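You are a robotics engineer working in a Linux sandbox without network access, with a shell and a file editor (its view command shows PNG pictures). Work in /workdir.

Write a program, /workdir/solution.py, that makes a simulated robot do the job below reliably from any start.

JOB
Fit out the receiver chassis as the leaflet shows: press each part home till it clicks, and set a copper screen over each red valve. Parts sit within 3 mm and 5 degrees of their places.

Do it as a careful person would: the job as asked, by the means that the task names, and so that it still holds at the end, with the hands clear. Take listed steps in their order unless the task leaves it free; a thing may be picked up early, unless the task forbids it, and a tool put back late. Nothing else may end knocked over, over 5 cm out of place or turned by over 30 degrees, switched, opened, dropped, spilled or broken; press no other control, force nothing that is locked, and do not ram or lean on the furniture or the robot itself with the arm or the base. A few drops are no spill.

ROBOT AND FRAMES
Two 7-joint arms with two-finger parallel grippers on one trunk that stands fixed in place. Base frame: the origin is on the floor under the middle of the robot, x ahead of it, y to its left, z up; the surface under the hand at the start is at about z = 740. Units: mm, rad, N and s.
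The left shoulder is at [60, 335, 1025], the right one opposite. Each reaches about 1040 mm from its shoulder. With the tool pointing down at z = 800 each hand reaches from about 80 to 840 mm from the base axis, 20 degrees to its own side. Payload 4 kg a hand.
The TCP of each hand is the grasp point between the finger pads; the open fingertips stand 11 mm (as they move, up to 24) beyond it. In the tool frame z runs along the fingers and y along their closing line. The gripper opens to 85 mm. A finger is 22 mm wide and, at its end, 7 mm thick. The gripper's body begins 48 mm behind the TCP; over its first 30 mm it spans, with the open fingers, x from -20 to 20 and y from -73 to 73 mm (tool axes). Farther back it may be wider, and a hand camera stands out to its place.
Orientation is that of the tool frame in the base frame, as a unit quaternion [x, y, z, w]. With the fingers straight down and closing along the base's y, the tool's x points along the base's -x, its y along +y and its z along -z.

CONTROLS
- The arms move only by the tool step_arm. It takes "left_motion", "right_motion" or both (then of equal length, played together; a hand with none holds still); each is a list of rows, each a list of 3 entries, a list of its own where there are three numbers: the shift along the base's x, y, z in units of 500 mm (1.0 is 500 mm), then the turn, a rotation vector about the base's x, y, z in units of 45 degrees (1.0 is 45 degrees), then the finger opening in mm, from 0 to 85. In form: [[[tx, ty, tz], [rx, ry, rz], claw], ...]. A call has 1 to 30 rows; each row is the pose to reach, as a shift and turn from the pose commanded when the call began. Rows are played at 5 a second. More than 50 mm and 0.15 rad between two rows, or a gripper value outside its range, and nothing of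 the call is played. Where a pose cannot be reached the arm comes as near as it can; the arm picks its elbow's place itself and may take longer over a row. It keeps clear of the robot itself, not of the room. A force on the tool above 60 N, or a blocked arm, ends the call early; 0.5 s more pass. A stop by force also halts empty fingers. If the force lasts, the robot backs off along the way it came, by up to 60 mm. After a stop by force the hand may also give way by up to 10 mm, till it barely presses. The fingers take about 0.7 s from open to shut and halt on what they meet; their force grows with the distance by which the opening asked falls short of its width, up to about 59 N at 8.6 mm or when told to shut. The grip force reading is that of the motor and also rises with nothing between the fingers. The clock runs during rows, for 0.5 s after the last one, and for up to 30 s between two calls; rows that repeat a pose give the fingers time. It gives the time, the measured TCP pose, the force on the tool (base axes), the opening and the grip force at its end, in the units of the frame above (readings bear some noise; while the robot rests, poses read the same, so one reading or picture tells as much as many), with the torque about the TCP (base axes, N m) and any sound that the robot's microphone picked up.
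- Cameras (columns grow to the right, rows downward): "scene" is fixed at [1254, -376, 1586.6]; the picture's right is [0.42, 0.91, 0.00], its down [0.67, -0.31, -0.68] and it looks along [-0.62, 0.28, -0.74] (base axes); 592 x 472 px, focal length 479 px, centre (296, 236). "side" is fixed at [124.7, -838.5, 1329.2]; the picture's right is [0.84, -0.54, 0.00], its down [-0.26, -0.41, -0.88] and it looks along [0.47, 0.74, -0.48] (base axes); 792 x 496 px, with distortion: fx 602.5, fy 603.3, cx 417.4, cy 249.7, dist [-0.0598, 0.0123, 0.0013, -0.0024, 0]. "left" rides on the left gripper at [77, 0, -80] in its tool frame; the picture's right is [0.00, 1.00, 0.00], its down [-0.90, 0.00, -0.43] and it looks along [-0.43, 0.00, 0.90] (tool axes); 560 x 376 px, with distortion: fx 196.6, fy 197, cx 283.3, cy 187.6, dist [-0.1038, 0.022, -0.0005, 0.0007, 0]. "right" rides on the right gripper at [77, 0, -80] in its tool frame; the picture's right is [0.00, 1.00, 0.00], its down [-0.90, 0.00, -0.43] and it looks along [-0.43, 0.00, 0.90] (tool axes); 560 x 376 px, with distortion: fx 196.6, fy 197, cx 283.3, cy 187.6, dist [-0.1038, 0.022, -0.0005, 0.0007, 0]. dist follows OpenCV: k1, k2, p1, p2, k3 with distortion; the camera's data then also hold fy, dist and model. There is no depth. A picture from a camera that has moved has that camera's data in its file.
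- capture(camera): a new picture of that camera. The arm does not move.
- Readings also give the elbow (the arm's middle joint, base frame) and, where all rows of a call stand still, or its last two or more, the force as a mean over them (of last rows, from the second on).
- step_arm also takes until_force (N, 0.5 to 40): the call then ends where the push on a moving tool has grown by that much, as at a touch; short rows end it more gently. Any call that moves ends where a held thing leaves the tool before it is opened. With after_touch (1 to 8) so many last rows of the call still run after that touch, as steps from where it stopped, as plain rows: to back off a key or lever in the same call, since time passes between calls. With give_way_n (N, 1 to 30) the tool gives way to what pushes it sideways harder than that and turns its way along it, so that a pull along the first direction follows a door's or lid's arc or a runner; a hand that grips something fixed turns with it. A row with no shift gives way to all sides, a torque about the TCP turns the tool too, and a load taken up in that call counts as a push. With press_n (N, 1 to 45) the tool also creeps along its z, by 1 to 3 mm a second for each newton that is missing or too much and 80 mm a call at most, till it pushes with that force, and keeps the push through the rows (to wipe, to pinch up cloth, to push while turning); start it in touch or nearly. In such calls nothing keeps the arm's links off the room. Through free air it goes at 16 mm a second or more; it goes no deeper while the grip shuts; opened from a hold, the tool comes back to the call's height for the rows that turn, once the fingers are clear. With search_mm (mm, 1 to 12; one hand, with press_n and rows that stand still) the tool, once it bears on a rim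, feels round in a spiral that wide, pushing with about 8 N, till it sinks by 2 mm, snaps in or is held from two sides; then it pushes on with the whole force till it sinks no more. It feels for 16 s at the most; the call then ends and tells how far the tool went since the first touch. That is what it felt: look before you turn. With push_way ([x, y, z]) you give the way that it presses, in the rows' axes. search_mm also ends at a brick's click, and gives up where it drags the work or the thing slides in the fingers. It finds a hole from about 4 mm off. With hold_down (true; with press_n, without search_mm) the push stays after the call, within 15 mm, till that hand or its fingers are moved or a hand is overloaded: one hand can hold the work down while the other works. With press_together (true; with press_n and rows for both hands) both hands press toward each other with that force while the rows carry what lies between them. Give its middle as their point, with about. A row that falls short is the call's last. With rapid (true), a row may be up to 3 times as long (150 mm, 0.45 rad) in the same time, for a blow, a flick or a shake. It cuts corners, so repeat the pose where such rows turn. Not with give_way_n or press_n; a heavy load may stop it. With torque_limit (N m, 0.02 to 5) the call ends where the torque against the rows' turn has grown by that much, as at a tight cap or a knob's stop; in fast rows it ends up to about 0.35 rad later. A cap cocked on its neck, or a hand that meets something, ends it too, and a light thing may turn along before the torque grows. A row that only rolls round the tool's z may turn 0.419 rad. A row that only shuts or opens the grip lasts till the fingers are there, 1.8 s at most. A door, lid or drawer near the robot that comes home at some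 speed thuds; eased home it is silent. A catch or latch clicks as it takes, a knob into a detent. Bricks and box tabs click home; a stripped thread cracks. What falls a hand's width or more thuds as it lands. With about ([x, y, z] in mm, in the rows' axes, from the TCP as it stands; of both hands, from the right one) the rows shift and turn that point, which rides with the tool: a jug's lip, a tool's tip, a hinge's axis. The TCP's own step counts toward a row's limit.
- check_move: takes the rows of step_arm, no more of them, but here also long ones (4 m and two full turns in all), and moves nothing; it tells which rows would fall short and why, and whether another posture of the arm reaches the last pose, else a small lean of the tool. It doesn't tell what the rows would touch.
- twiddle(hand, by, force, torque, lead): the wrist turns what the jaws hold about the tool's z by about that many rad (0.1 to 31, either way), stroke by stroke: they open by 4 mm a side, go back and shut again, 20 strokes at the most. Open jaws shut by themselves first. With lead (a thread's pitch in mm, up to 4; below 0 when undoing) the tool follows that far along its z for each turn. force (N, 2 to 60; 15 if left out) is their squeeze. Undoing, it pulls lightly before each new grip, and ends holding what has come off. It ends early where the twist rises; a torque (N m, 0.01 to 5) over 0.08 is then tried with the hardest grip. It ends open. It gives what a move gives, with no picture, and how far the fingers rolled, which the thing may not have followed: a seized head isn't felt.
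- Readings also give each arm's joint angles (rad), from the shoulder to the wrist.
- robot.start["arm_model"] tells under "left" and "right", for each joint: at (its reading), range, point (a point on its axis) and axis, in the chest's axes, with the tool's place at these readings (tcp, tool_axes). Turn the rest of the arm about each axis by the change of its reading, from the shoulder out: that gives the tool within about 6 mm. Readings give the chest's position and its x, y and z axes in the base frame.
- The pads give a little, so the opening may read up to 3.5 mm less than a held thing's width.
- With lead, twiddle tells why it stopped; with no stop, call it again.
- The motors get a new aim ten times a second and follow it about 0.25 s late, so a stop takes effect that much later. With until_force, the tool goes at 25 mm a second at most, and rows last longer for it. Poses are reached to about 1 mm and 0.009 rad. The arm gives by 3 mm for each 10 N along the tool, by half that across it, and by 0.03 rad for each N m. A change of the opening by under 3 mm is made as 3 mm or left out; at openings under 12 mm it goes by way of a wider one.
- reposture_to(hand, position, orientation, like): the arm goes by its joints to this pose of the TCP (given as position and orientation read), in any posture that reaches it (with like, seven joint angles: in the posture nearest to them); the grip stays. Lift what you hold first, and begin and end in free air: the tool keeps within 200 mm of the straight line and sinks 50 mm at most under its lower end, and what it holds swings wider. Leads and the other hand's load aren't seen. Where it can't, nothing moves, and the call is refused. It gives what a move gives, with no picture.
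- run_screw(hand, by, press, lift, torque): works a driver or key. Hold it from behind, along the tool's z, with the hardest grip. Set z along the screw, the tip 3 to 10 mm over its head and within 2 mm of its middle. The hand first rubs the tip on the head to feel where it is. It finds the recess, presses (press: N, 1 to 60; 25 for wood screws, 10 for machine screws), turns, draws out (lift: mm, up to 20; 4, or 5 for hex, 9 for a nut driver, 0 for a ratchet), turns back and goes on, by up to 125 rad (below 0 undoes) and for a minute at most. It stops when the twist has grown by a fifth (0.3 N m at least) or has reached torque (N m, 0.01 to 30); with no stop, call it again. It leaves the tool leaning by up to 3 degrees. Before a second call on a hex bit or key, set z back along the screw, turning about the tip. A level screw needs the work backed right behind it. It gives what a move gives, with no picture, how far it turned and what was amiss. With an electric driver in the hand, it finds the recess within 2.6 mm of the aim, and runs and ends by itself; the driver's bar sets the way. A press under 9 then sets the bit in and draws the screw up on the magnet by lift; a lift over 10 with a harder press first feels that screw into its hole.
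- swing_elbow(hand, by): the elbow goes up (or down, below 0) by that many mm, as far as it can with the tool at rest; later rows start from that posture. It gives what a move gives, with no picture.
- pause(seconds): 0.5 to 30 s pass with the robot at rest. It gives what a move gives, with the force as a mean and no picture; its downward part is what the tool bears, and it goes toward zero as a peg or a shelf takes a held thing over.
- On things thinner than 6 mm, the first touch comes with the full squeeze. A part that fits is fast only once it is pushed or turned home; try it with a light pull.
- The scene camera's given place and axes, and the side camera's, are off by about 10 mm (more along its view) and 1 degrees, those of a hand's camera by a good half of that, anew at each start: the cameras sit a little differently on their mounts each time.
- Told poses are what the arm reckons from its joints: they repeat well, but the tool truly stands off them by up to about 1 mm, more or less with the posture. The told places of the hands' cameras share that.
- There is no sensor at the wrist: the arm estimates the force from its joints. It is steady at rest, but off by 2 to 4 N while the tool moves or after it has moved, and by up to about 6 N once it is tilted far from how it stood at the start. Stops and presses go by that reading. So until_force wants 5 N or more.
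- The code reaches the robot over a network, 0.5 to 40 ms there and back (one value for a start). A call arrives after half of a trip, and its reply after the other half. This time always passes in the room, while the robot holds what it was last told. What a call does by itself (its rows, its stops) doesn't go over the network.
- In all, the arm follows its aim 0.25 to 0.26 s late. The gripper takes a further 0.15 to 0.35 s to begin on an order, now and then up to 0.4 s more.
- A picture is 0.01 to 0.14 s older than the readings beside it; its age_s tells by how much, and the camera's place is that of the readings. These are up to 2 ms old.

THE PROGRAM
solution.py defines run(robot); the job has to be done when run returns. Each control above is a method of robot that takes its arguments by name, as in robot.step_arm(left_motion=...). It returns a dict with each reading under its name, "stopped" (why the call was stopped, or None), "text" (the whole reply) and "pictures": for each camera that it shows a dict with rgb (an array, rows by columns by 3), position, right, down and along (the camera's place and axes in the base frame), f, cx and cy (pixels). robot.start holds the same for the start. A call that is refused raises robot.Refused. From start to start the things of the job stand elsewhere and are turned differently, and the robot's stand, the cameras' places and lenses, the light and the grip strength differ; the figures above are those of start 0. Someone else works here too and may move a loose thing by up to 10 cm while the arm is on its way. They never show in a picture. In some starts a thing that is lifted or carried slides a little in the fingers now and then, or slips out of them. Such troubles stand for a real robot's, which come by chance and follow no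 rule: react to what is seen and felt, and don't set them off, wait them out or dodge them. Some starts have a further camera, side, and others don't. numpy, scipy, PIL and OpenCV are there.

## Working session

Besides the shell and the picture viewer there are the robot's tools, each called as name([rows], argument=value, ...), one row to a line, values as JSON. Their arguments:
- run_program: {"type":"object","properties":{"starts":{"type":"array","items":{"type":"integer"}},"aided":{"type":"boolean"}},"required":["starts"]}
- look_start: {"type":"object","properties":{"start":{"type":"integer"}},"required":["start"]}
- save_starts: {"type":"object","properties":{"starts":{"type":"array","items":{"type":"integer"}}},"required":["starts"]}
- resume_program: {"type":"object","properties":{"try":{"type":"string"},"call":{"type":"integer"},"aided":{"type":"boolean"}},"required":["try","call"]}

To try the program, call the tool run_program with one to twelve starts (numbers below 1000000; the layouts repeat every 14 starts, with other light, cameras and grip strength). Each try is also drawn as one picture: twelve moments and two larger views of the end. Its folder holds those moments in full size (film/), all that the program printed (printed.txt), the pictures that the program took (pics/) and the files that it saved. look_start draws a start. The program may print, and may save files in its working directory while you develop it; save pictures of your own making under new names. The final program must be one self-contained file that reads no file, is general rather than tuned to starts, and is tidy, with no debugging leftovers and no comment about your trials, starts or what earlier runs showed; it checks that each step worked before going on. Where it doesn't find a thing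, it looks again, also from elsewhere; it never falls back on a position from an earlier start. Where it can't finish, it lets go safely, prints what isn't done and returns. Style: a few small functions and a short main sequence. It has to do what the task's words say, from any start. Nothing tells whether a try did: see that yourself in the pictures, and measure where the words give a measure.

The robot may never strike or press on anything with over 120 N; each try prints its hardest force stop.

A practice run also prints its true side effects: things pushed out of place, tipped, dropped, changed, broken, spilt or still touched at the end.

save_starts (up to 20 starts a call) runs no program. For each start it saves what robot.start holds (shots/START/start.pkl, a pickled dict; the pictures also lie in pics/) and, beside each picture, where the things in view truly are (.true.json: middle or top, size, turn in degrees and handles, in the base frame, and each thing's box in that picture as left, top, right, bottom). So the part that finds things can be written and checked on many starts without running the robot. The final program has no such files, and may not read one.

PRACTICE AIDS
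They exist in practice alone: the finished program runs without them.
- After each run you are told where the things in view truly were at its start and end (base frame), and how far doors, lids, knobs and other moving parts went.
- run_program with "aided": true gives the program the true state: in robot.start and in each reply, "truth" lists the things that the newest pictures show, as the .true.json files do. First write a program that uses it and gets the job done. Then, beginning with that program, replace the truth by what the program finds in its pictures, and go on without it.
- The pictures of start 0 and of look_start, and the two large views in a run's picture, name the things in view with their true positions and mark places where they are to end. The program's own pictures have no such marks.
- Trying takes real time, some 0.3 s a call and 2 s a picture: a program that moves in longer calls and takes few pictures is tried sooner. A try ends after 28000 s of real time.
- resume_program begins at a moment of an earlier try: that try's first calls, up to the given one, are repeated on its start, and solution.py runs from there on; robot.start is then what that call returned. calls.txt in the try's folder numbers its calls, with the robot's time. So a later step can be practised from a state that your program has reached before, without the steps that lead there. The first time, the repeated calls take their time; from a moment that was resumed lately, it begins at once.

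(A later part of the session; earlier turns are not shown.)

View /workdir/runs/013_start124/film.png

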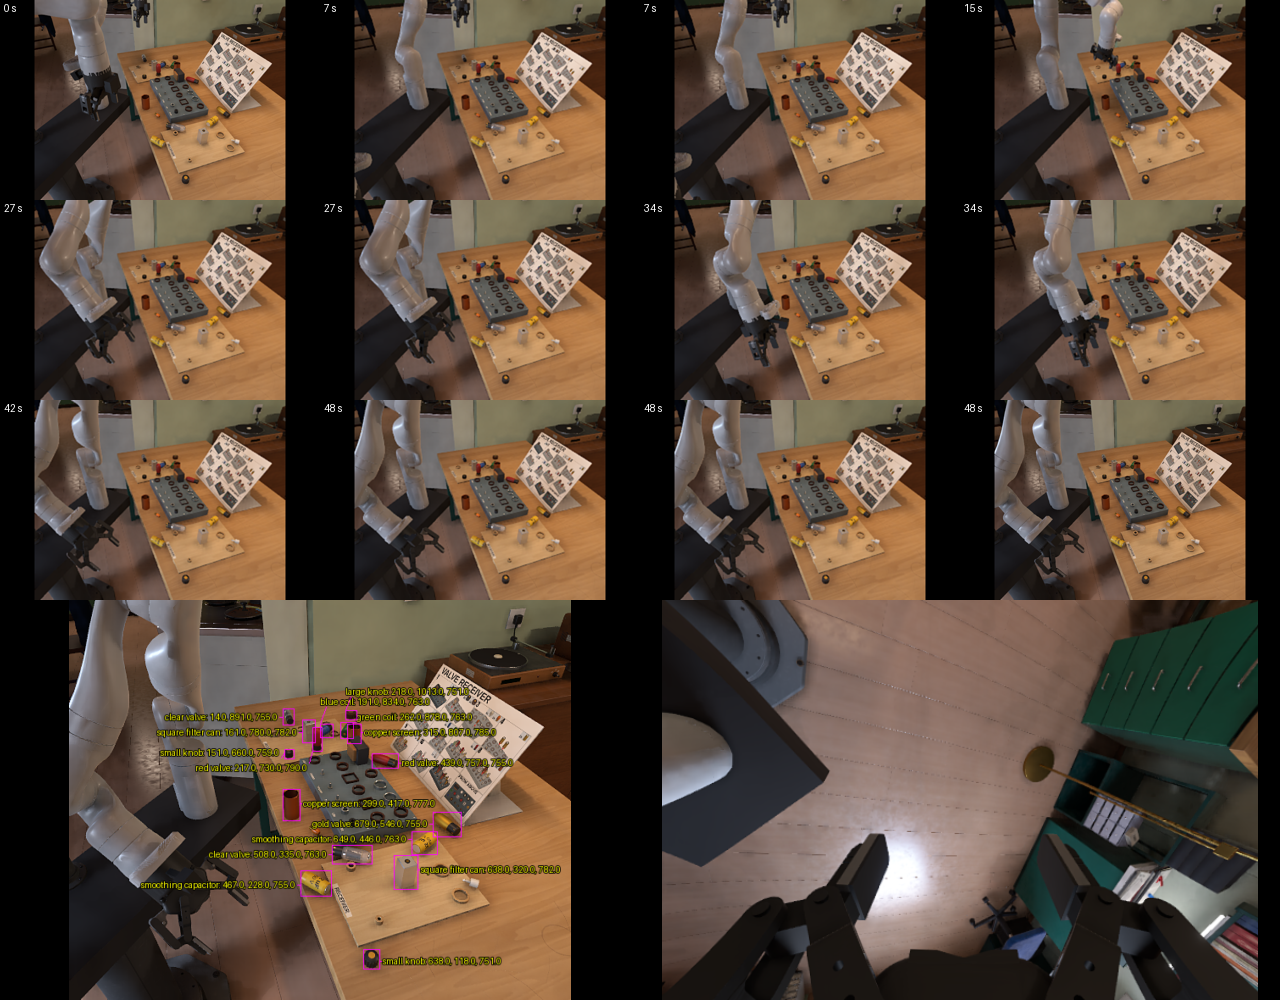

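```bash
cd /workdir; wc -l src/*.py; cat src/a_geometry.py src/b_camera.py src/c_chassis.py
```

```text
  133 src/a_geometry.py
  108 src/b_camera.py
  139 src/c_chassis.py
  102 src/d_arm.py
  119 src/e_motion.py
   56 src/f_colours.py
  208 src/g_parts.py
  285 src/h_scene.py
  157 src/i_plan.py
  167 src/j_look.py
  306 src/k_act.py
   57 src/x_collect.py
   39 src/x_dev.py
 1876 total
import cv2
import numpy as np
from scipy.optimize import least_squares
from scipy.spatial.transform import Rotation

# ---------------------------------------------------------------- geometry

UP = np.array([0., 0., 1.])
TABLE = 740.


def norm(v):
    return np.linalg.norm(v, axis=-1)


def unit(v):
    return v / (norm(v)[..., None] + 1e-12)


def pose(p=(0, 0, 0), R=np.eye(3)):
    """Homogeneous matrices from positions and rotation matrices, one or many."""
    p, R = np.asarray(p, float), np.asarray(R, float)
    T = np.zeros(np.broadcast_shapes(p.shape[:-1], R.shape[:-2]) + (4, 4))
    T[..., :3, :3], T[..., :3, 3], T[..., 3, 3] = R, p, 1
    return T


def turn(vector):
    vector = np.asarray(vector, float)
    return Rotation.from_rotvec(vector.reshape(-1, 3)).as_matrix().reshape(vector.shape + (3,))


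def turn_y(angle):
    return turn(np.multiply.outer(angle, [0, 1, 0]))


def turn_z(angle):
    return turn(np.multiply.outer(angle, UP))


def axes(z, x):
    """Rotation with the given z axis and its x axis as near to x as can be."""
    z = unit(np.asarray(z, float))
    y = unit(np.cross(z, x))
    return np.stack([np.cross(y, z), y, np.broadcast_to(z, y.shape)], -1)


def inv(T):
    return np.linalg.inv(T)


def apply(T, points):
    return np.asarray(points) @ np.swapaxes(T[..., :3, :3], -1, -2) + T[..., None, :3, 3]


def point(T, p):
    return T[..., :3, :3] @ np.asarray(p, float) + T[..., :3, 3]


def raised(T, height):
    return pose(np.multiply.outer(height, UP)) @ T


def heading(v):
    return np.arctan2(v[..., 1], v[..., 0])


def level(angle):
    return np.stack([np.cos(angle), np.sin(angle), np.zeros_like(angle)], -1)


def angle_between(a, b):
    return np.arccos(np.clip((unit(a) * unit(b)).sum(-1), -1, 1))


def grid(*values):
    return np.stack(np.meshgrid(*values, indexing='ij'), -1).reshape(-1, len(values)).astype(float)


# -------------------------------------------------------------- kinematics

SIDE = {'left': 1, 'right': -1}
JOINT_SIGN = {'left': np.array([-1, 1, 1, 1, 1, 1, 1]), 'right': np.array([1, 1, -1, 1, -1, 1, -1])}
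UPPER_ARM, FOREARM, HAND = 420.6, 314.4, 309.3
JOINT_LOW = np.array([-3.05, 0.1, -3.05, 0.1, -3.05, 0.15, -3.05])
JOINT_HIGH = np.array([3.05, 2.2, 3.05, 2.53, 3.05, 2.04, 3.05])
HALF_TURN = np.diag([-1., -1., 1.])


def shoulder(hand):
    return np.array([60., 330. * SIDE[hand], 1025.])


def forward(hand, joints):
    """Tool poses for joint angles."""
    a = np.moveaxis(joints * JOINT_SIGN[hand], -1, 0)
    upper = turn_z(a[0]) @ turn_y(a[1])
    fore = upper @ turn_z(a[2]) @ turn_y(a[3])
    tool = fore @ turn_z(a[4]) @ turn_y(a[5]) @ turn_z(a[6]) @ HALF_TURN
    wrist = upper @ [0, 11.8 * SIDE[hand], UPPER_ARM] + fore @ [0, -12.7 * SIDE[hand], FOREARM]
    return pose(shoulder(hand) + wrist + tool[..., 2] * HAND, tool)


def stray(hand, joints, trim):
    """The motion from where the arm reckons its tool to be to where it is, for joint errors in milliradians."""
    return forward(hand, joints + trim / 1000) @ inv(forward(hand, joints))


def inverse(hand, T, swivel):
    """Approximate joint angles for tool poses; swivel lowers the elbow outward."""
    reach = point(T, [0, 0, -HAND]) - shoulder(hand)
    bend = np.arccos(np.clip((norm(reach) ** 2 - UPPER_ARM ** 2 - FOREARM ** 2) / (2 * UPPER_ARM * FOREARM), -1, 1))
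    rise = np.arctan2(FOREARM * np.sin(bend), UPPER_ARM + FOREARM * np.cos(bend))
    upper = axes(reach, -UP) @ turn_z(-swivel * SIDE[hand]) @ turn_y(-rise)
    wrist = np.swapaxes(upper @ turn_y(bend), -1, -2) @ T[..., :3, :3] @ HALF_TURN

    def euler(M):
        return [heading(M[..., 2]), np.arccos(np.clip(M[..., 2, 2], -1, 1)), np.arctan2(M[..., 2, 1], -M[..., 2, 0])]
    return np.stack(np.broadcast_arrays(*euler(upper), bend, *euler(wrist)), -1) * JOINT_SIGN[hand]


def polish(hand, T, joints):
    """Exact joint angles next to approximate ones."""
    for _ in range(4):
        tried = forward(hand, joints + np.r_[np.zeros((1, 7)), np.eye(7) * 1e-4])
        miss = np.c_[(tried[:, :3, 3] - T[:3, 3]) / 300, Rotation.from_matrix(tried[:, :3, :3] @ T[:3, :3].T).as_rotvec()]
        joints = joints - np.linalg.pinv((miss[1:] - miss[0]).T * 1e4, 0.01) @ miss[0]
    return joints


def joint_room(joints):
    """Radians left to the nearest joint limit or singular posture."""
    return np.minimum(joints - JOINT_LOW, JOINT_HIGH - joints).min(-1)
from a_geometry import *
import copy
from scipy.ndimage import map_coordinates

# ------------------------------------------------------------------ pictures


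class View:
    """One picture with the place of its camera."""

    def __init__(self, picture):
        self.rgb = np.ascontiguousarray(picture['rgb'], np.uint8)
        self.number = picture.get('number')  # dev
        self.pose = self.told = pose(picture['position'], axes(picture['along'], picture['right']))
        self.focal = np.array([picture['f'], picture.get('fy', picture['f'])])
        self.centre = np.array([picture['cx'], picture['cy']]) - 0.5
        self.dist = picture.get('dist', np.zeros(5))
        self.size = np.array(self.rgb.shape[1::-1])
        self.clear = np.ones(self.rgb.shape[:2], np.uint8)

    @property
    def eye(self):
        return self.pose[:3, 3]

    def correct(self, trim):
        """Places a hand's camera by thirteen numbers: its offset on the mount, and the errors of the joints."""
        nominal = stray(self.hand, self.joints, trim[6:]) @ self.told
        self.pose, self.tool = nominal @ nudge(trim[:6]), nominal @ inv(self.mount)
        return self

    def project(self, points):
        local = (points - self.eye) @ self.pose[:3, :3]
        depth = np.maximum(local[..., 2], 0.2 * norm(local))
        x, y = local[..., 0] / depth, local[..., 1] / depth
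        k1, k2, p1, p2, k3 = self.dist
        r2 = x * x + y * y
        gain = 1 + r2 * (k1 + r2 * (k2 + r2 * k3))
        return np.stack([x * gain + 2 * p1 * x * y + p2 * (r2 + 2 * x * x),
                         y * gain + 2 * p2 * x * y + p1 * (r2 + 2 * y * y)], -1) * self.focal + self.centre

    def lookup(self, image, pixels):
        """Nearest values of an image; 0 outside it and where the gripper is in the way."""
        at = np.rint(pixels).astype(int)
        u, v = np.clip(at[..., 0], 0, self.size[0] - 1), np.clip(at[..., 1], 0, self.size[1] - 1)
        return image[v, u] * ((u == at[..., 0]) & (v == at[..., 1]) & (self.clear[v, u] > 0))

    def shows(self, points):
        return self.lookup(self.clear, self.project(points)) > 0

    def cover(self, image, points, value, rim=0):
        """Paints the outline of a convex body into an image."""
        hull = cv2.convexHull(np.clip(self.project(points), -4000, 4000).round().astype(np.int32))
        cv2.fillConvexPoly(image, hull, value)
        if rim:
            cv2.polylines(image, [hull], True, value, 2 * rim)

    def without(self, bodies):
        """A copy in which these convex bodies are masked."""
        view = copy.copy(self)
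        view.clear = self.clear.copy()
        for corners in bodies:
            if self.shows(corners).any():
                self.cover(view.clear, corners, 0, rim=1)
        return view

    def rays(self):
        """Directions of view on a grid of every fourth pixel."""
        pixels = grid(np.arange(1.5, self.size[1], 4), np.arange(1.5, self.size[0], 4))[:, ::-1]
        flat = cv2.undistortPoints(((pixels - self.centre) / self.focal)[:, None], np.eye(3), np.array(self.dist, float))[:, 0]
        return (np.c_[flat, np.ones(len(flat))] @ self.pose[:3, :3].T).reshape(self.size[1] // 4, -1, 3)

    def across(self, points, tangents, outward):
        """Pixels of edge points, and the unit normals of those edges in the picture."""
        pixels = self.project(points)
        normals = unit(self.project(points + 0.1 * tangents) - pixels)[:, ::-1] * [1, -1]
        side = ((self.project(points + 0.1 * outward) - pixels) * normals).sum(-1)
        return pixels, normals * np.where(side < 0, -1, 1)[:, None]


def scan(image, pixels, normals, steps):
    """Values of an image along a short line through each pixel."""
    at = pixels[:, None] + steps[:, None] * normals[:, None]
    return map_coordinates(image, [at[..., 1], at[..., 0]], order=1, mode='nearest')


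def peaks(response, steps):
    """Place and height of each row's highest value; height 0 where that is no true peak."""
    rows, k = np.arange(len(response)), np.clip(response.argmax(1), 1, len(steps) - 2)
    before, top, after = response[rows, k - 1], response[rows, k], response[rows, k + 1]
    shift = np.clip(0.5 * (before - after) / np.minimum(before - 2 * top + after, -1e-6), -1, 1)
    return steps[k] + shift * (steps[1] - steps[0]), top * (top >= np.maximum(before, after))


def solve(misses, prior):
    """The six numbers that keep both lists of misses small; outliers in the first list count for little."""
    def linear(function):
        at = function(np.zeros(6))
        return at, np.array([function(step) - at for step in np.eye(6) * 0.01]).T * 100
    (r, J), (p, P), x = linear(misses), linear(prior), np.zeros(6)
    for scale in (3, 2, 1.2, 0.8, 0.6, 0.6):
        weighted = J.T / (1 + ((r + J @ x) / scale) ** 2)
        x = -np.linalg.solve(weighted @ J + P.T @ P + 0.02 * np.eye(6), weighted @ r + P.T @ p)
    return x


def nudge(x):
    """Small motion from three shifts in mm and three turns in hundredths of a radian."""
    return pose(x[:3], turn(np.asarray(x[3:6]) / 100))
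from b_camera import *
from x_dev import note, keep, truth_of

# ------------------------------------------------------------------- chassis
# Its frame: origin on the top in the middle row, x from the knobs to the back, y to the left.

CHASSIS_TOP = 784.
CHASSIS_MIDDLE, CHASSIS_HALF = np.array([-5., 0., 0.]), np.array([100., 175.])
ROUND_SOCKETS = [(0, 150), (0, 90), (0, -30), (0, -150), (65, 30), (65, -150), (-67, 150)]
SQUARE_SOCKETS = [(0, 30), (0, -90)]


def socket_walls():
    """Points at the foot of the brown sockets' walls, their normals and the walls' heights."""
    circle = level(np.arange(24) * np.pi / 12 + 0.1)
    faces = level(np.repeat(np.arange(4), 6) * np.pi / 2)
    square = faces + np.cross(UP, faces) * np.tile(np.linspace(-0.7, 0.7, 6), 4)[:, None]
    walls = []
    for places, shape, normals, outer, inner, height in ((ROUND_SOCKETS, circle, circle, 17.9, 13.5, 9.),
                                                         (SQUARE_SOCKETS, square, faces, 19.5, 16.35, 6.3)):
        for x, y in places:
            for radius, side in ((outer, 1), (inner, -1)):
                walls.append(np.c_[[x, y, 0] + radius * shape, side * normals, np.full(24, height)])
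    walls = np.vstack(walls)
    return walls[:, :3], walls[:, 3:6], walls[:, 6]


WALL_FOOT, WALL_NORMAL, WALL_HEIGHT = socket_walls()


def on_table(x, y, yaw, z):
    return pose(np.stack(np.broadcast_arrays(x, y, z), -1), turn_z(yaw))


def spot_chassis(views):
    """Rough pose of the blue-grey rectangle with wood around it."""
    cell, xs, ys = 6., np.arange(-150, 1250, 6.), np.arange(-1100, 1100, 6.)
    cells = grid(xs, ys, [CHASSIS_TOP - 10]).reshape(len(xs), len(ys), 3)
    blue, wood = np.zeros((2,) + cells.shape[:2], np.float32)
    for view in views:
        red, green, b = np.moveaxis(np.log(cv2.blur(np.float32(view.rgb), (3, 3)) + 8), -1, 0)
        pixels = view.project(cells)
        blue += view.lookup(((b - red > -0.05) & (green - red > 0.03) & (green > 3.9) & (green - b < 0.15)) * 1., pixels)
        wood += view.lookup(((b - red < -0.4) & (red > 4.4)) * 1., pixels)
    window = grid(np.arange(-40, 41) * cell, np.arange(-40, 41) * cell, [0]).reshape(81, 81, 3)
    best = (-np.inf,)
    for yaw in np.radians(np.arange(-90, 90, 3)):
        outside = (np.abs(window @ turn_z(yaw))[..., :2] - CHASSIS_HALF).max(-1)
        inner, border = (outside < 0) * 1., ((outside > 0) & (outside < 45)) * 1.
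        score = (np.maximum(cv2.filter2D(blue, -1, inner / inner.sum() - 0.5 * border / border.sum()), 0)
                 * cv2.filter2D(wood, -1, border / border.sum()))
        i, j = np.unravel_index(score.argmax(), score.shape)
        best = max(best, (score[i, j], xs[i], ys[j], yaw))
    return on_table(*best[1:], CHASSIS_TOP) @ pose(-CHASSIS_MIDDLE)


def paint_tone(view):
    """High on the chassis's paint, low on its brown sockets."""
    return cv2.GaussianBlur(view.rgb @ np.float32([-1, 0.5, 1]), (0, 0), 0.5)


def match_sockets(views, guesses):
    """The guess that puts the sockets on dark marks with paint beside them."""
    up, score = WALL_HEIGHT[::5, None] * UP, np.zeros(len(guesses))
    marks = WALL_FOOT[::5] - 2 * WALL_NORMAL[::5] + 0.7 * up, WALL_FOOT[::5] + 6 * WALL_NORMAL[::5] + 0.3 * up
    for view in views:
        tone = np.clip(paint_tone(view), 15, 90)
        for k in range(0, len(guesses), 1000):
            dark, light = (view.lookup(tone, view.project(apply(guesses[k:k + 1000], points))) for points in marks)
            score[k:k + 1000] += ((light - dark) * (light > 0) * (dark > 0)).mean(-1)
    return guesses[score.argmax()]


def around(T, reach, step, yaws):
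    shifts = np.arange(-reach, reach + 0.1, step)
    x, y, yaw = grid(shifts, shifts, np.radians(yaws)).T
    return T @ on_table(x, y, yaw, 0.)


def socket_edges(view, chassis, reach):
    """Socket edges found within reach pixels: chassis points, their pixels and the edges' normals."""
    facing = ((point(inv(chassis), view.eye) - WALL_FOOT) * WALL_NORMAL).sum(-1) > 0
    points = WALL_FOOT + np.where(facing, 0, WALL_HEIGHT)[:, None] * UP
    outward = WALL_NORMAL @ chassis[:3, :3].T
    pixels, normals = view.across(apply(chassis, points), np.cross(outward, UP), outward)
    steps = np.arange(-reach - 1, reach + 1.1, 0.5)
    tone = scan(paint_tone(view), pixels, normals, steps)
    offset, strength = peaks(tone[:, 2:] - tone[:, :-2], steps[1:-1])
    found = (strength > 5) & view.shows(apply(chassis, points))
    return points[found], (pixels + offset[:, None] * normals)[found], normals[found]


def edge_misses(view, T, edges):
    points, pixels, normals = edges
    return ((view.project(apply(T, points)) - pixels) * normals).sum(-1)


def agreeing_edges(view, chassis):
    edges = socket_edges(view, chassis, 1.5)
    good = np.abs(edge_misses(view, chassis, edges)) < 0.7
    return [e[good] for e in edges]


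def fit_sockets(views, rough, stiffness=0.1):
    """Pose of the chassis as these views have it; a high stiffness keeps it level on the table."""
    chassis = match_sockets(views, around(rough, 22, 2, np.arange(-4, 4.1)))
    for reach in (3, 2, 1.5):
        sightings = [(view, socket_edges(view, chassis, reach)) for view in views]
        chassis = chassis @ nudge(solve(lambda x: np.concatenate([edge_misses(view, chassis @ nudge(x), edges) for view, edges in sightings]),
                                        lambda x: x * [0.1, 0.1, stiffness, stiffness, stiffness, 0.1]))
    return chassis


def locate_sockets(views, roughs):
    """The best pose of the chassis near any of the rough ones, either way round."""
    flips = np.eye(4), pose(2 * CHASSIS_MIDDLE, HALF_TURN)
    return match_sockets(views, np.concatenate([around(T @ flip, 42, 3, np.arange(-9, 10, 1.5)) for T in roughs for flip in flips]))


def calibrate(views, chassis):
    """Each hand's trim, the chassis pose, and whether the views of the sockets agree on them."""
    hands, sightings = sorted({view.hand for view in views}), []
    for view in views:
        if view.shows(apply(chassis, WALL_FOOT)).mean() > 0.4:
            edges = agreeing_edges(view, fit_sockets([view], chassis))
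            if len(edges[0]) > 100:
                sightings.append((view, edges))
    weights = np.r_[np.zeros(3), np.tile(np.repeat([0.25, 1.2, 0.7], [3, 3, 7]), len(hands))]

    def unpack(x):
        return dict(zip(hands, x[3:].reshape(-1, 13))), chassis @ on_table(x[0], x[1], x[2] / 100, 0.)

    def misses(x):
        trims, placed = unpack(x)
        return np.concatenate([edge_misses(view.correct(trims[view.hand]), placed, edges) for view, edges in sightings] + [x * weights])
    x = least_squares(misses, np.zeros(len(weights)), loss='soft_l1').x
    enough = all(sum(view.hand == hand for view, edges in sightings) >= 2 for hand in hands)
    note('calibrated', len(sightings), np.sqrt(np.mean(misses(x) ** 2)), x)  # dev
    return *unpack(x), enough and np.median(np.abs(misses(x))) < 0.6
```

```bash
cd /workdir; cat src/d_arm.py src/e_motion.py src/f_colours.py
```

```text
from c_chassis import *

# ---------------------------------------------------------------------- arms

CUBE = grid([-1, 1], [-1, 1], [-1, 1])
WRIST_BALLS = np.array([[0, 0, -100, 37], [0, 0, -135, 40], [0, 0, -170, 40], [0, 0, -205, 40], [0, 0, -240, 42],
                        [0, 0, -275, 48], [0, 0, -310, 50], [84, 0, -97, 23], [52, 0, -118, 16], [-42, 0, -105, 20],
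                        [57, -38, -157, 20], [57, 0, -157, 20], [57, 38, -157, 20]], float)


def fingertip(opening):
    """How far the fingertips stand beyond the TCP."""
    return np.sqrt(57.5 ** 2 - (opening / 2 - 5.5) ** 2) - 32.8


def gripper_links(opening):
    """The palm and the links of both fingers, each as rows of balls (x, y, z, radius) in the tool frame."""
    y, z = opening / 2, fingertip(opening)
    pad = np.r_[grid([-10.5, 0, 10.5], [y + 0.5, y + 6.5], [z - 0.5], [0.5]),
                grid([-7.5, 0, 7.5], [y + 3.5], z - np.array([5, 12, 20, 30]), [3.5])]
    knuckle, pin = grid([-13, 0, 13], [y + 7.5], [z - 44.5], [7]), grid([-6, 6], [y + 25.5], [z - 51], [8])
    back = np.r_[grid([-5, 5], [y + 9], z - np.array([11, 21, 31]), [4]), grid([-5, 5], [y + 16], [z - 40], [8]), pin]
    outer = np.r_[pin, grid([0], [40 + 0.25 * opening], [-58], [13]), grid([0], [49 + 0.13 * opening], [-80], [14])]
    inner = np.r_[knuckle, grid([-11, 11], [y / 2 + 10], [z / 2 - 62], [9])]
    fingers = [link * [1, side, 1, 1] for link in (pad, back, outer, inner) for side in (1, -1)]
    return fingers + [grid([-6, 6], [-22, 0, 22], [-68], [21])]


def gripper_balls(opening):
    return np.vstack(gripper_links(opening) + [WRIST_BALLS])


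class Arm:
    """One arm with its latest readings, its commanded pose and its camera."""

    def __init__(self, robot, hand):
        self.robot, self.hand, self.clicked, self.carrying = robot, hand, False, False
        self.trim, self.mounts, self.wood = np.zeros(13), [], None
        self.read(robot.start)
        self.aim, self.claw = self.pose, min(float(self.width), 85.)
        self.mount = inv(self.told) @ View(robot.start['pictures'][hand]).told

    def read(self, reply):
        def value(name):
            return np.array(reply[f'{self.hand}_{name}'], float)
        self.told = pose(value('position'), Rotation.from_quat(value('orientation')).as_matrix())
        self.joints, self.force, self.width = value('joint angles'), value('wrist_force'), value('grip_width')
        self.pose, self.stopped = stray(self.hand, self.joints, self.trim[6:]) @ self.told, reply['stopped']
        heard = str(reply.get('heard'))
        if 'snap' in heard or 'pop' in heard:
            self.clicked = heard.rfind('snap') > heard.rfind('pop')

    @property
    def loaded(self):
        return self.width > self.claw + 3

    def move(self, goal=None, claw=None, step=45., rest=0, **options):
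        """A straight move; False if it was stopped."""
        goal = self.aim if goal is None else goal
        self.claw = self.claw if claw is None else float(claw)
        shift = goal[:3, 3] - self.aim[:3, 3]
        twist = Rotation.from_matrix(goal[:3, :3] @ self.aim[:3, :3].T).as_rotvec()
        count = int(max(min(norm(shift) / step, 29 - rest), norm(shift) / 48, norm(twist) / 0.14)) + 1
        shares = np.minimum(np.arange(1, count + rest + 1) / count, 1)
        rows = [[list(s * shift / 500), list(s * twist * 4 / np.pi), self.claw] for s in shares]
        self.read(self.robot.step_arm(**{self.hand + '_motion': rows}, **options))
        self.aim = self.pose if self.stopped or 'press_n' in options else goal
        return not self.stopped

    def swing(self, joints, goal=None, splits=4):
        """A move along the straight line in joint space, in short legs; False if it was stopped or refused."""
        path = forward(self.hand, np.linspace(self.joints, joints, 9))
        goal, tcp = path[-1] if goal is None else goal, path[:, :3, 3]
        far = (np.abs(joints - self.joints) * [1, 1, 1, 1, 0.7, 0.7, 0.2]).max()
        bow, sag = norm(tcp - np.linspace(tcp[0], tcp[-1], 9)).max(), tcp[[0, -1], 2].min() - tcp[:, 2].min()
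        if splits == 0 or (far < 1.1 and bow < 110 and sag < 30):
            told = inv(stray(self.hand, joints, self.trim[6:])) @ goal
            try:
                self.read(self.robot.reposture_to(hand=self.hand, position=list(told[:3, 3]), like=list(joints),
                                                  orientation=list(Rotation.from_matrix(told[:3, :3]).as_quat())))
                self.aim = self.pose if self.stopped else goal
                return not self.stopped
            except self.robot.Refused:
                if splits == 0 or far < 0.3:
                    return False
        return self.swing((self.joints + joints) / 2, None, splits - 1) and self.swing(joints, goal, splits - 1)

    def look(self):
        """A picture of the hand's camera."""
        view = View(self.robot.capture(camera=self.hand)['pictures'][self.hand])
        self.mounts.append(inv(self.told) @ view.told)
        self.mount = np.median(self.mounts, 0)
        view.hand, view.joints, view.mount, view.opening = self.hand, self.joints, self.mount, float(self.width)
        return mask_gripper(view.correct(self.trim))


def mask_gripper(view):
    view.clear[:] = 1
    for link in gripper_links(view.opening):
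        corners = (link[:, None, :3] + link[:, None, 3:] * CUBE * 0.75).reshape(-1, 3)
        view.cover(view.clear, apply(view.tool, corners), 0, rim=2)
    return view
from d_arm import *

# ------------------------------------------------------ obstacles and travel
# An obstacle is an upright prism: x, y, yaw, half length, half width, corner radius, top, slope of the top.

SWIVELS = np.array([-0.3, 0.1, 0.5, 0.9, 1.3])
LONGEST_REACH = 726.


def prism(T, x, y, top, half=(0, 0), radius=0., slope=0.):
    """An obstacle given in the level frame T."""
    at = point(T, [x, y, top])
    return [at[0], at[1], heading(T[:3, 0]), *half, radius, at[2], slope]


def distances(points, prisms):
    """Signed distance from each point to each prism."""
    x, y, yaw, half_x, half_y, radius, top, slope = np.asarray(prisms, np.float32).T
    px, py, pz = np.moveaxis(np.asarray(points, np.float32)[..., None, :], -1, 0)
    u, v = (px - x) * np.cos(yaw) + (py - y) * np.sin(yaw), (py - y) * np.cos(yaw) - (px - x) * np.sin(yaw)
    a, b = np.abs(u) - half_x, np.abs(v) - half_y
    beside = np.sqrt(np.maximum(a, 0) ** 2 + np.maximum(b, 0) ** 2) + np.minimum(np.maximum(a, b), 0) - radius
    above = (pz - top - slope * np.clip(u, -half_x, half_x)) / np.sqrt(1 + slope ** 2)
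    return np.sqrt(np.maximum(beside, 0) ** 2 + np.maximum(above, 0) ** 2) + np.minimum(np.maximum(beside, above), 0)


def gaps_to(T, balls, prisms, enough=40.):
    """For each prism, its least gap to the balls as each of the poses T carries them."""
    centres = apply(T.reshape(-1, 4, 4), balls[:, :3])
    gaps = np.full((len(prisms), len(centres)), enough)
    for gap, obstacle in zip(gaps, np.asarray(prisms)):
        extent = np.hypot(obstacle[3], obstacle[4]) + obstacle[5] + enough + balls[:, 3]
        near = ((centres[..., 2] < obstacle[6] + abs(obstacle[7]) * obstacle[3] + enough + balls[:, 3])
                & (np.abs(centres[..., 0] - obstacle[0]) < extent) & (np.abs(centres[..., 1] - obstacle[1]) < extent))
        rows, columns = np.nonzero(near)
        np.minimum.at(gap, rows, distances(centres[rows, columns], [obstacle])[:, 0] - balls[columns, 3])
    return gaps.reshape((len(prisms),) + T.shape[:-2])


def clearance(T, balls, prisms, enough=40.):
    return gaps_to(T, balls, prisms, enough).min(0)


def postures(hand, T, lift=0.):
    """Joint angles for each pose and swivel that serve up to lift mm higher, and their cost (inf: none)."""
    T = T[..., None, :, :]
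    low, high = inverse(hand, T, SWIVELS), inverse(hand, raised(T, lift), SWIVELS)
    reach = np.maximum(*[norm(point(P, [0, 0, -HAND]) - shoulder(hand)) for P in (T, raised(T, lift))])
    room = np.minimum(joint_room(low), joint_room(high))
    cost = (np.maximum(0.45 - room, 0) * 6 + np.maximum(reach - 705, 0) * 0.05 + np.abs(SWIVELS - 0.5) * 0.4)
    return high, np.where((room > 0.17) & (reach < LONGEST_REACH) & (np.abs(high - low).max(-1) < 0.9), cost, np.inf)


def route_is_free(hand, route, balls, prisms):
    """Whether the hand keeps well clear of all things, or at least gains room as it leaves the ends of the route."""
    path = np.vstack([np.linspace(a, b, 40) for a, b in zip(route, route[1:])])
    tools = forward(hand, path)
    gaps, tcp = gaps_to(tools, balls, prisms), tools[:, :3, 3]
    needed = np.min([gaps[:, [k]] - 2 + 0.1 * np.maximum(norm(tcp - tcp[k]) - 40, 0) for k in (0, -1)], 0)
    return joint_room(path[1:]).min() > min(0, joint_room(path[0])) and (gaps > np.minimum(needed, 20)).all()


def routes(start, end):
    """Ways through joint space, the lowest first."""
    yield [start, end]
    for lift in (0.08, 0.16, 0.28, 0.45):
        for fold in (0., 0.5):
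            up = np.array([0, -lift - fold / 2, 0, fold, 0, 0, 0])
            yield [start, (start + end) / 2 + up, end]
            yield [start, start + up, end + up, end]


def travel(arm, choices, balls, prisms):
    """Takes the hand through free air to the first choice (tool pose, joints) that it can get to; False if to none."""
    for goal, joints in choices:
        route = next((route for route in routes(arm.joints, polish(arm.hand, goal, joints))
                      if route_is_free(arm.hand, route, balls, prisms)), None)
        if route is None:
            note('  no route', goal[:3, 3])  # dev
            continue
        arm.stopped = None
        if all(arm.swing(via) for via in route[1:-1]) and arm.swing(route[-1], goal):
            return True
        if arm.stopped:
            break
    return False


def easiest(tools, joints, cost):
    """The choices of tool pose and joints that cost least."""
    return [(tools[k], joints[k, s]) for k, s in zip(*np.unravel_index(np.argsort(cost, None)[:5], cost.shape)) if cost[k, s] < np.inf]


def go_look(arm, spot, distance, prisms, yaw=None, slant=0):
    """A picture of a spot from as near to the slant (0: straight above) as the arm can get; None if it cannot get near."""
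    outward = heading(spot - shoulder(arm.hand))
    roll, lean, side = grid(np.radians([-50, -25, 0, 25, 50]) if yaw is None else [yaw], np.radians(np.arange(0, 50, 8)),
                            np.radians([0, -60, 60])).T
    along = level(outward + side) * np.sin(lean)[:, None] - UP * np.cos(lean)[:, None]
    cameras = pose(spot - distance * along, axes(along, level(outward + roll - np.pi / 2)))
    tools = cameras @ inv(arm.mount)
    balls = gripper_balls(arm.claw)
    joints, cost = postures(arm.hand, tools)
    cost = cost + 0.5 * np.abs(joints - arm.joints).max(-1) + 4 * np.abs(lean - np.radians(slant))[:, None]
    cost[clearance(tools, balls, prisms) < 15] = np.inf
    return arm.look() if travel(arm, easiest(tools, joints, cost), balls, prisms) else None


def rest_pose(hand):
    return pose([300, 480 * SIDE[hand], 1040], axes([0.35, 0.2 * SIDE[hand], -1], [1, 0, 0]))


def park(arm, prisms):
    goal = rest_pose(arm.hand)
    if norm(arm.pose[:3, 3] - goal[:3, 3]) < 20:
        return True
    tools = goal @ pose(R=turn_z(np.radians([0, 60, -60, 110, -110])))
    joints, cost = postures(arm.hand, tools)
    return travel(arm, easiest(tools, joints, cost + np.abs(joints - arm.joints).max(-1)), gripper_balls(arm.claw), prisms)
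from e_motion import *

# ------------------------------------------------------------------- colours
# Features: log red/green, log blue/green and log brightness, each relative to the table's wood.
# A row holds a colour's three means, three spreads and three correlations.

COLOURS = {
    'wood':   [-0.01, 0.03, 0.02, 0.03, 0.06, 0.17, -0.66, -0.28, -0.04],
    'tray':   [-0.09, 0.10, 0.20, 0.03, 0.03, 0.17, -0.49, -0.40, 0.25],
    'paint':  [-0.37, 0.44, -0.11, 0.04, 0.03, 0.23, -0.54, -0.05, 0.06],
    'black':  [-0.15, 0.27, -0.92, 0.09, 0.15, 0.35, -0.89, -0.54, 0.39],
    'brown':  [0.07, 0.16, -0.82, 0.11, 0.14, 0.39, -0.74, -0.79, 0.83],
    'red':    [0.81, 0.29, -0.48, 0.15, 0.12, 0.28, -0.25, -0.39, 0.71],
    'green':  [-0.88, -0.08, -0.47, 0.08, 0.09, 0.24, 0.22, -0.03, 0.66],
    'blue':   [-0.62, 0.92, -0.32, 0.06, 0.05, 0.23, -0.72, 0.02, -0.02],
    'yellow': [-0.06, -0.65, 0.06, 0.04, 0.22, 0.22, -0.69, -0.52, 0.32],
    'gold':   [0.01, -0.64, -0.13, 0.06, 0.13, 0.26, -0.83, -0.69, 0.54],
    'brass':  [0.01, -0.42, -0.24, 0.08, 0.18, 0.34, -0.80, -0.66, 0.55],
    'copper': [0.46, -0.39, -0.65, 0.13, 0.20, 0.34, -0.60, -0.65, 0.21],
    'orange': [0.35, -0.67, -0.12, 0.06, 0.32, 0.19, -0.81, -0.69, 0.50],
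    'white':  [-0.23, 0.35, 0.40, 0.04, 0.05, 0.22, -0.70, -0.43, 0.34],
    'glass':  [-0.19, 0.33, -0.14, 0.05, 0.06, 0.20, -0.78, 0.13, -0.20],
    'metal':  [-0.22, 0.37, 0.15, 0.04, 0.05, 0.42, -0.60, -0.65, 0.65],
}
COLOUR_INDEX = {name: k for k, name in enumerate(list(COLOURS) + ['any'])}
ANY = COLOUR_INDEX['any']


def features(rgb):
    logs = np.log(rgb + np.float32(6))
    return np.stack([logs[..., 0] - logs[..., 1], logs[..., 2] - logs[..., 1], np.log(rgb.mean(-1, dtype=np.float32) + 6)], -1)


def wood_tone(views, chassis):
    """The features of the bare table in one camera's pictures."""
    spots = apply(chassis, grid(np.arange(-200, 300, 15), np.arange(-640, 641, 15), [TABLE - CHASSIS_TOP]))
    tones = np.vstack([features(view.rgb[tuple(view.project(spots[view.shows(spots)]).round().astype(int).T[::-1])])
                       for view in views])
    tones = tones[tones[:, 0] - tones[:, 1] > 0.3]
    return np.median(tones[tones[:, 0] > np.median(tones[:, 0])], 0)


def classify(view, wood):
    """Gives the view, for each colour, the chance (0 to 255) that a pixel has it."""
    tones = features(cv2.GaussianBlur(np.float32(view.rgb), (0, 0), 0.6)).reshape(-1, 3) - wood.astype(np.float32)
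    odds = np.full((len(COLOUR_INDEX), len(tones)), 0.3, np.float32)
    for k, (*mean, a, b, c, ab, ac, bc) in enumerate(COLOURS.values()):
        root = np.linalg.cholesky(np.outer([a, b, c], [a, b, c]) * [[1, ab, ac], [ab, 1, bc], [ac, bc, 1]])
        off = (tones - np.float32(mean)) @ np.float32(inv(root).T)
        odds[k] = 1 / np.linalg.det(root) / (1 + np.einsum('ij,ij->i', off, off) / 9) ** 6
    rivalry = np.float32([1 if name in ('wood', 'tray', 'paint', 'any') else 0.15 for name in COLOUR_INDEX])
    rivals = rivalry @ odds
    view.chances = np.array([np.uint8(255 * own / (rivals + (1 - weight) * own)).reshape(view.clear.shape)
                             for own, weight in zip(odds, rivalry)])
    view.wood = wood  # dev
    return view
```

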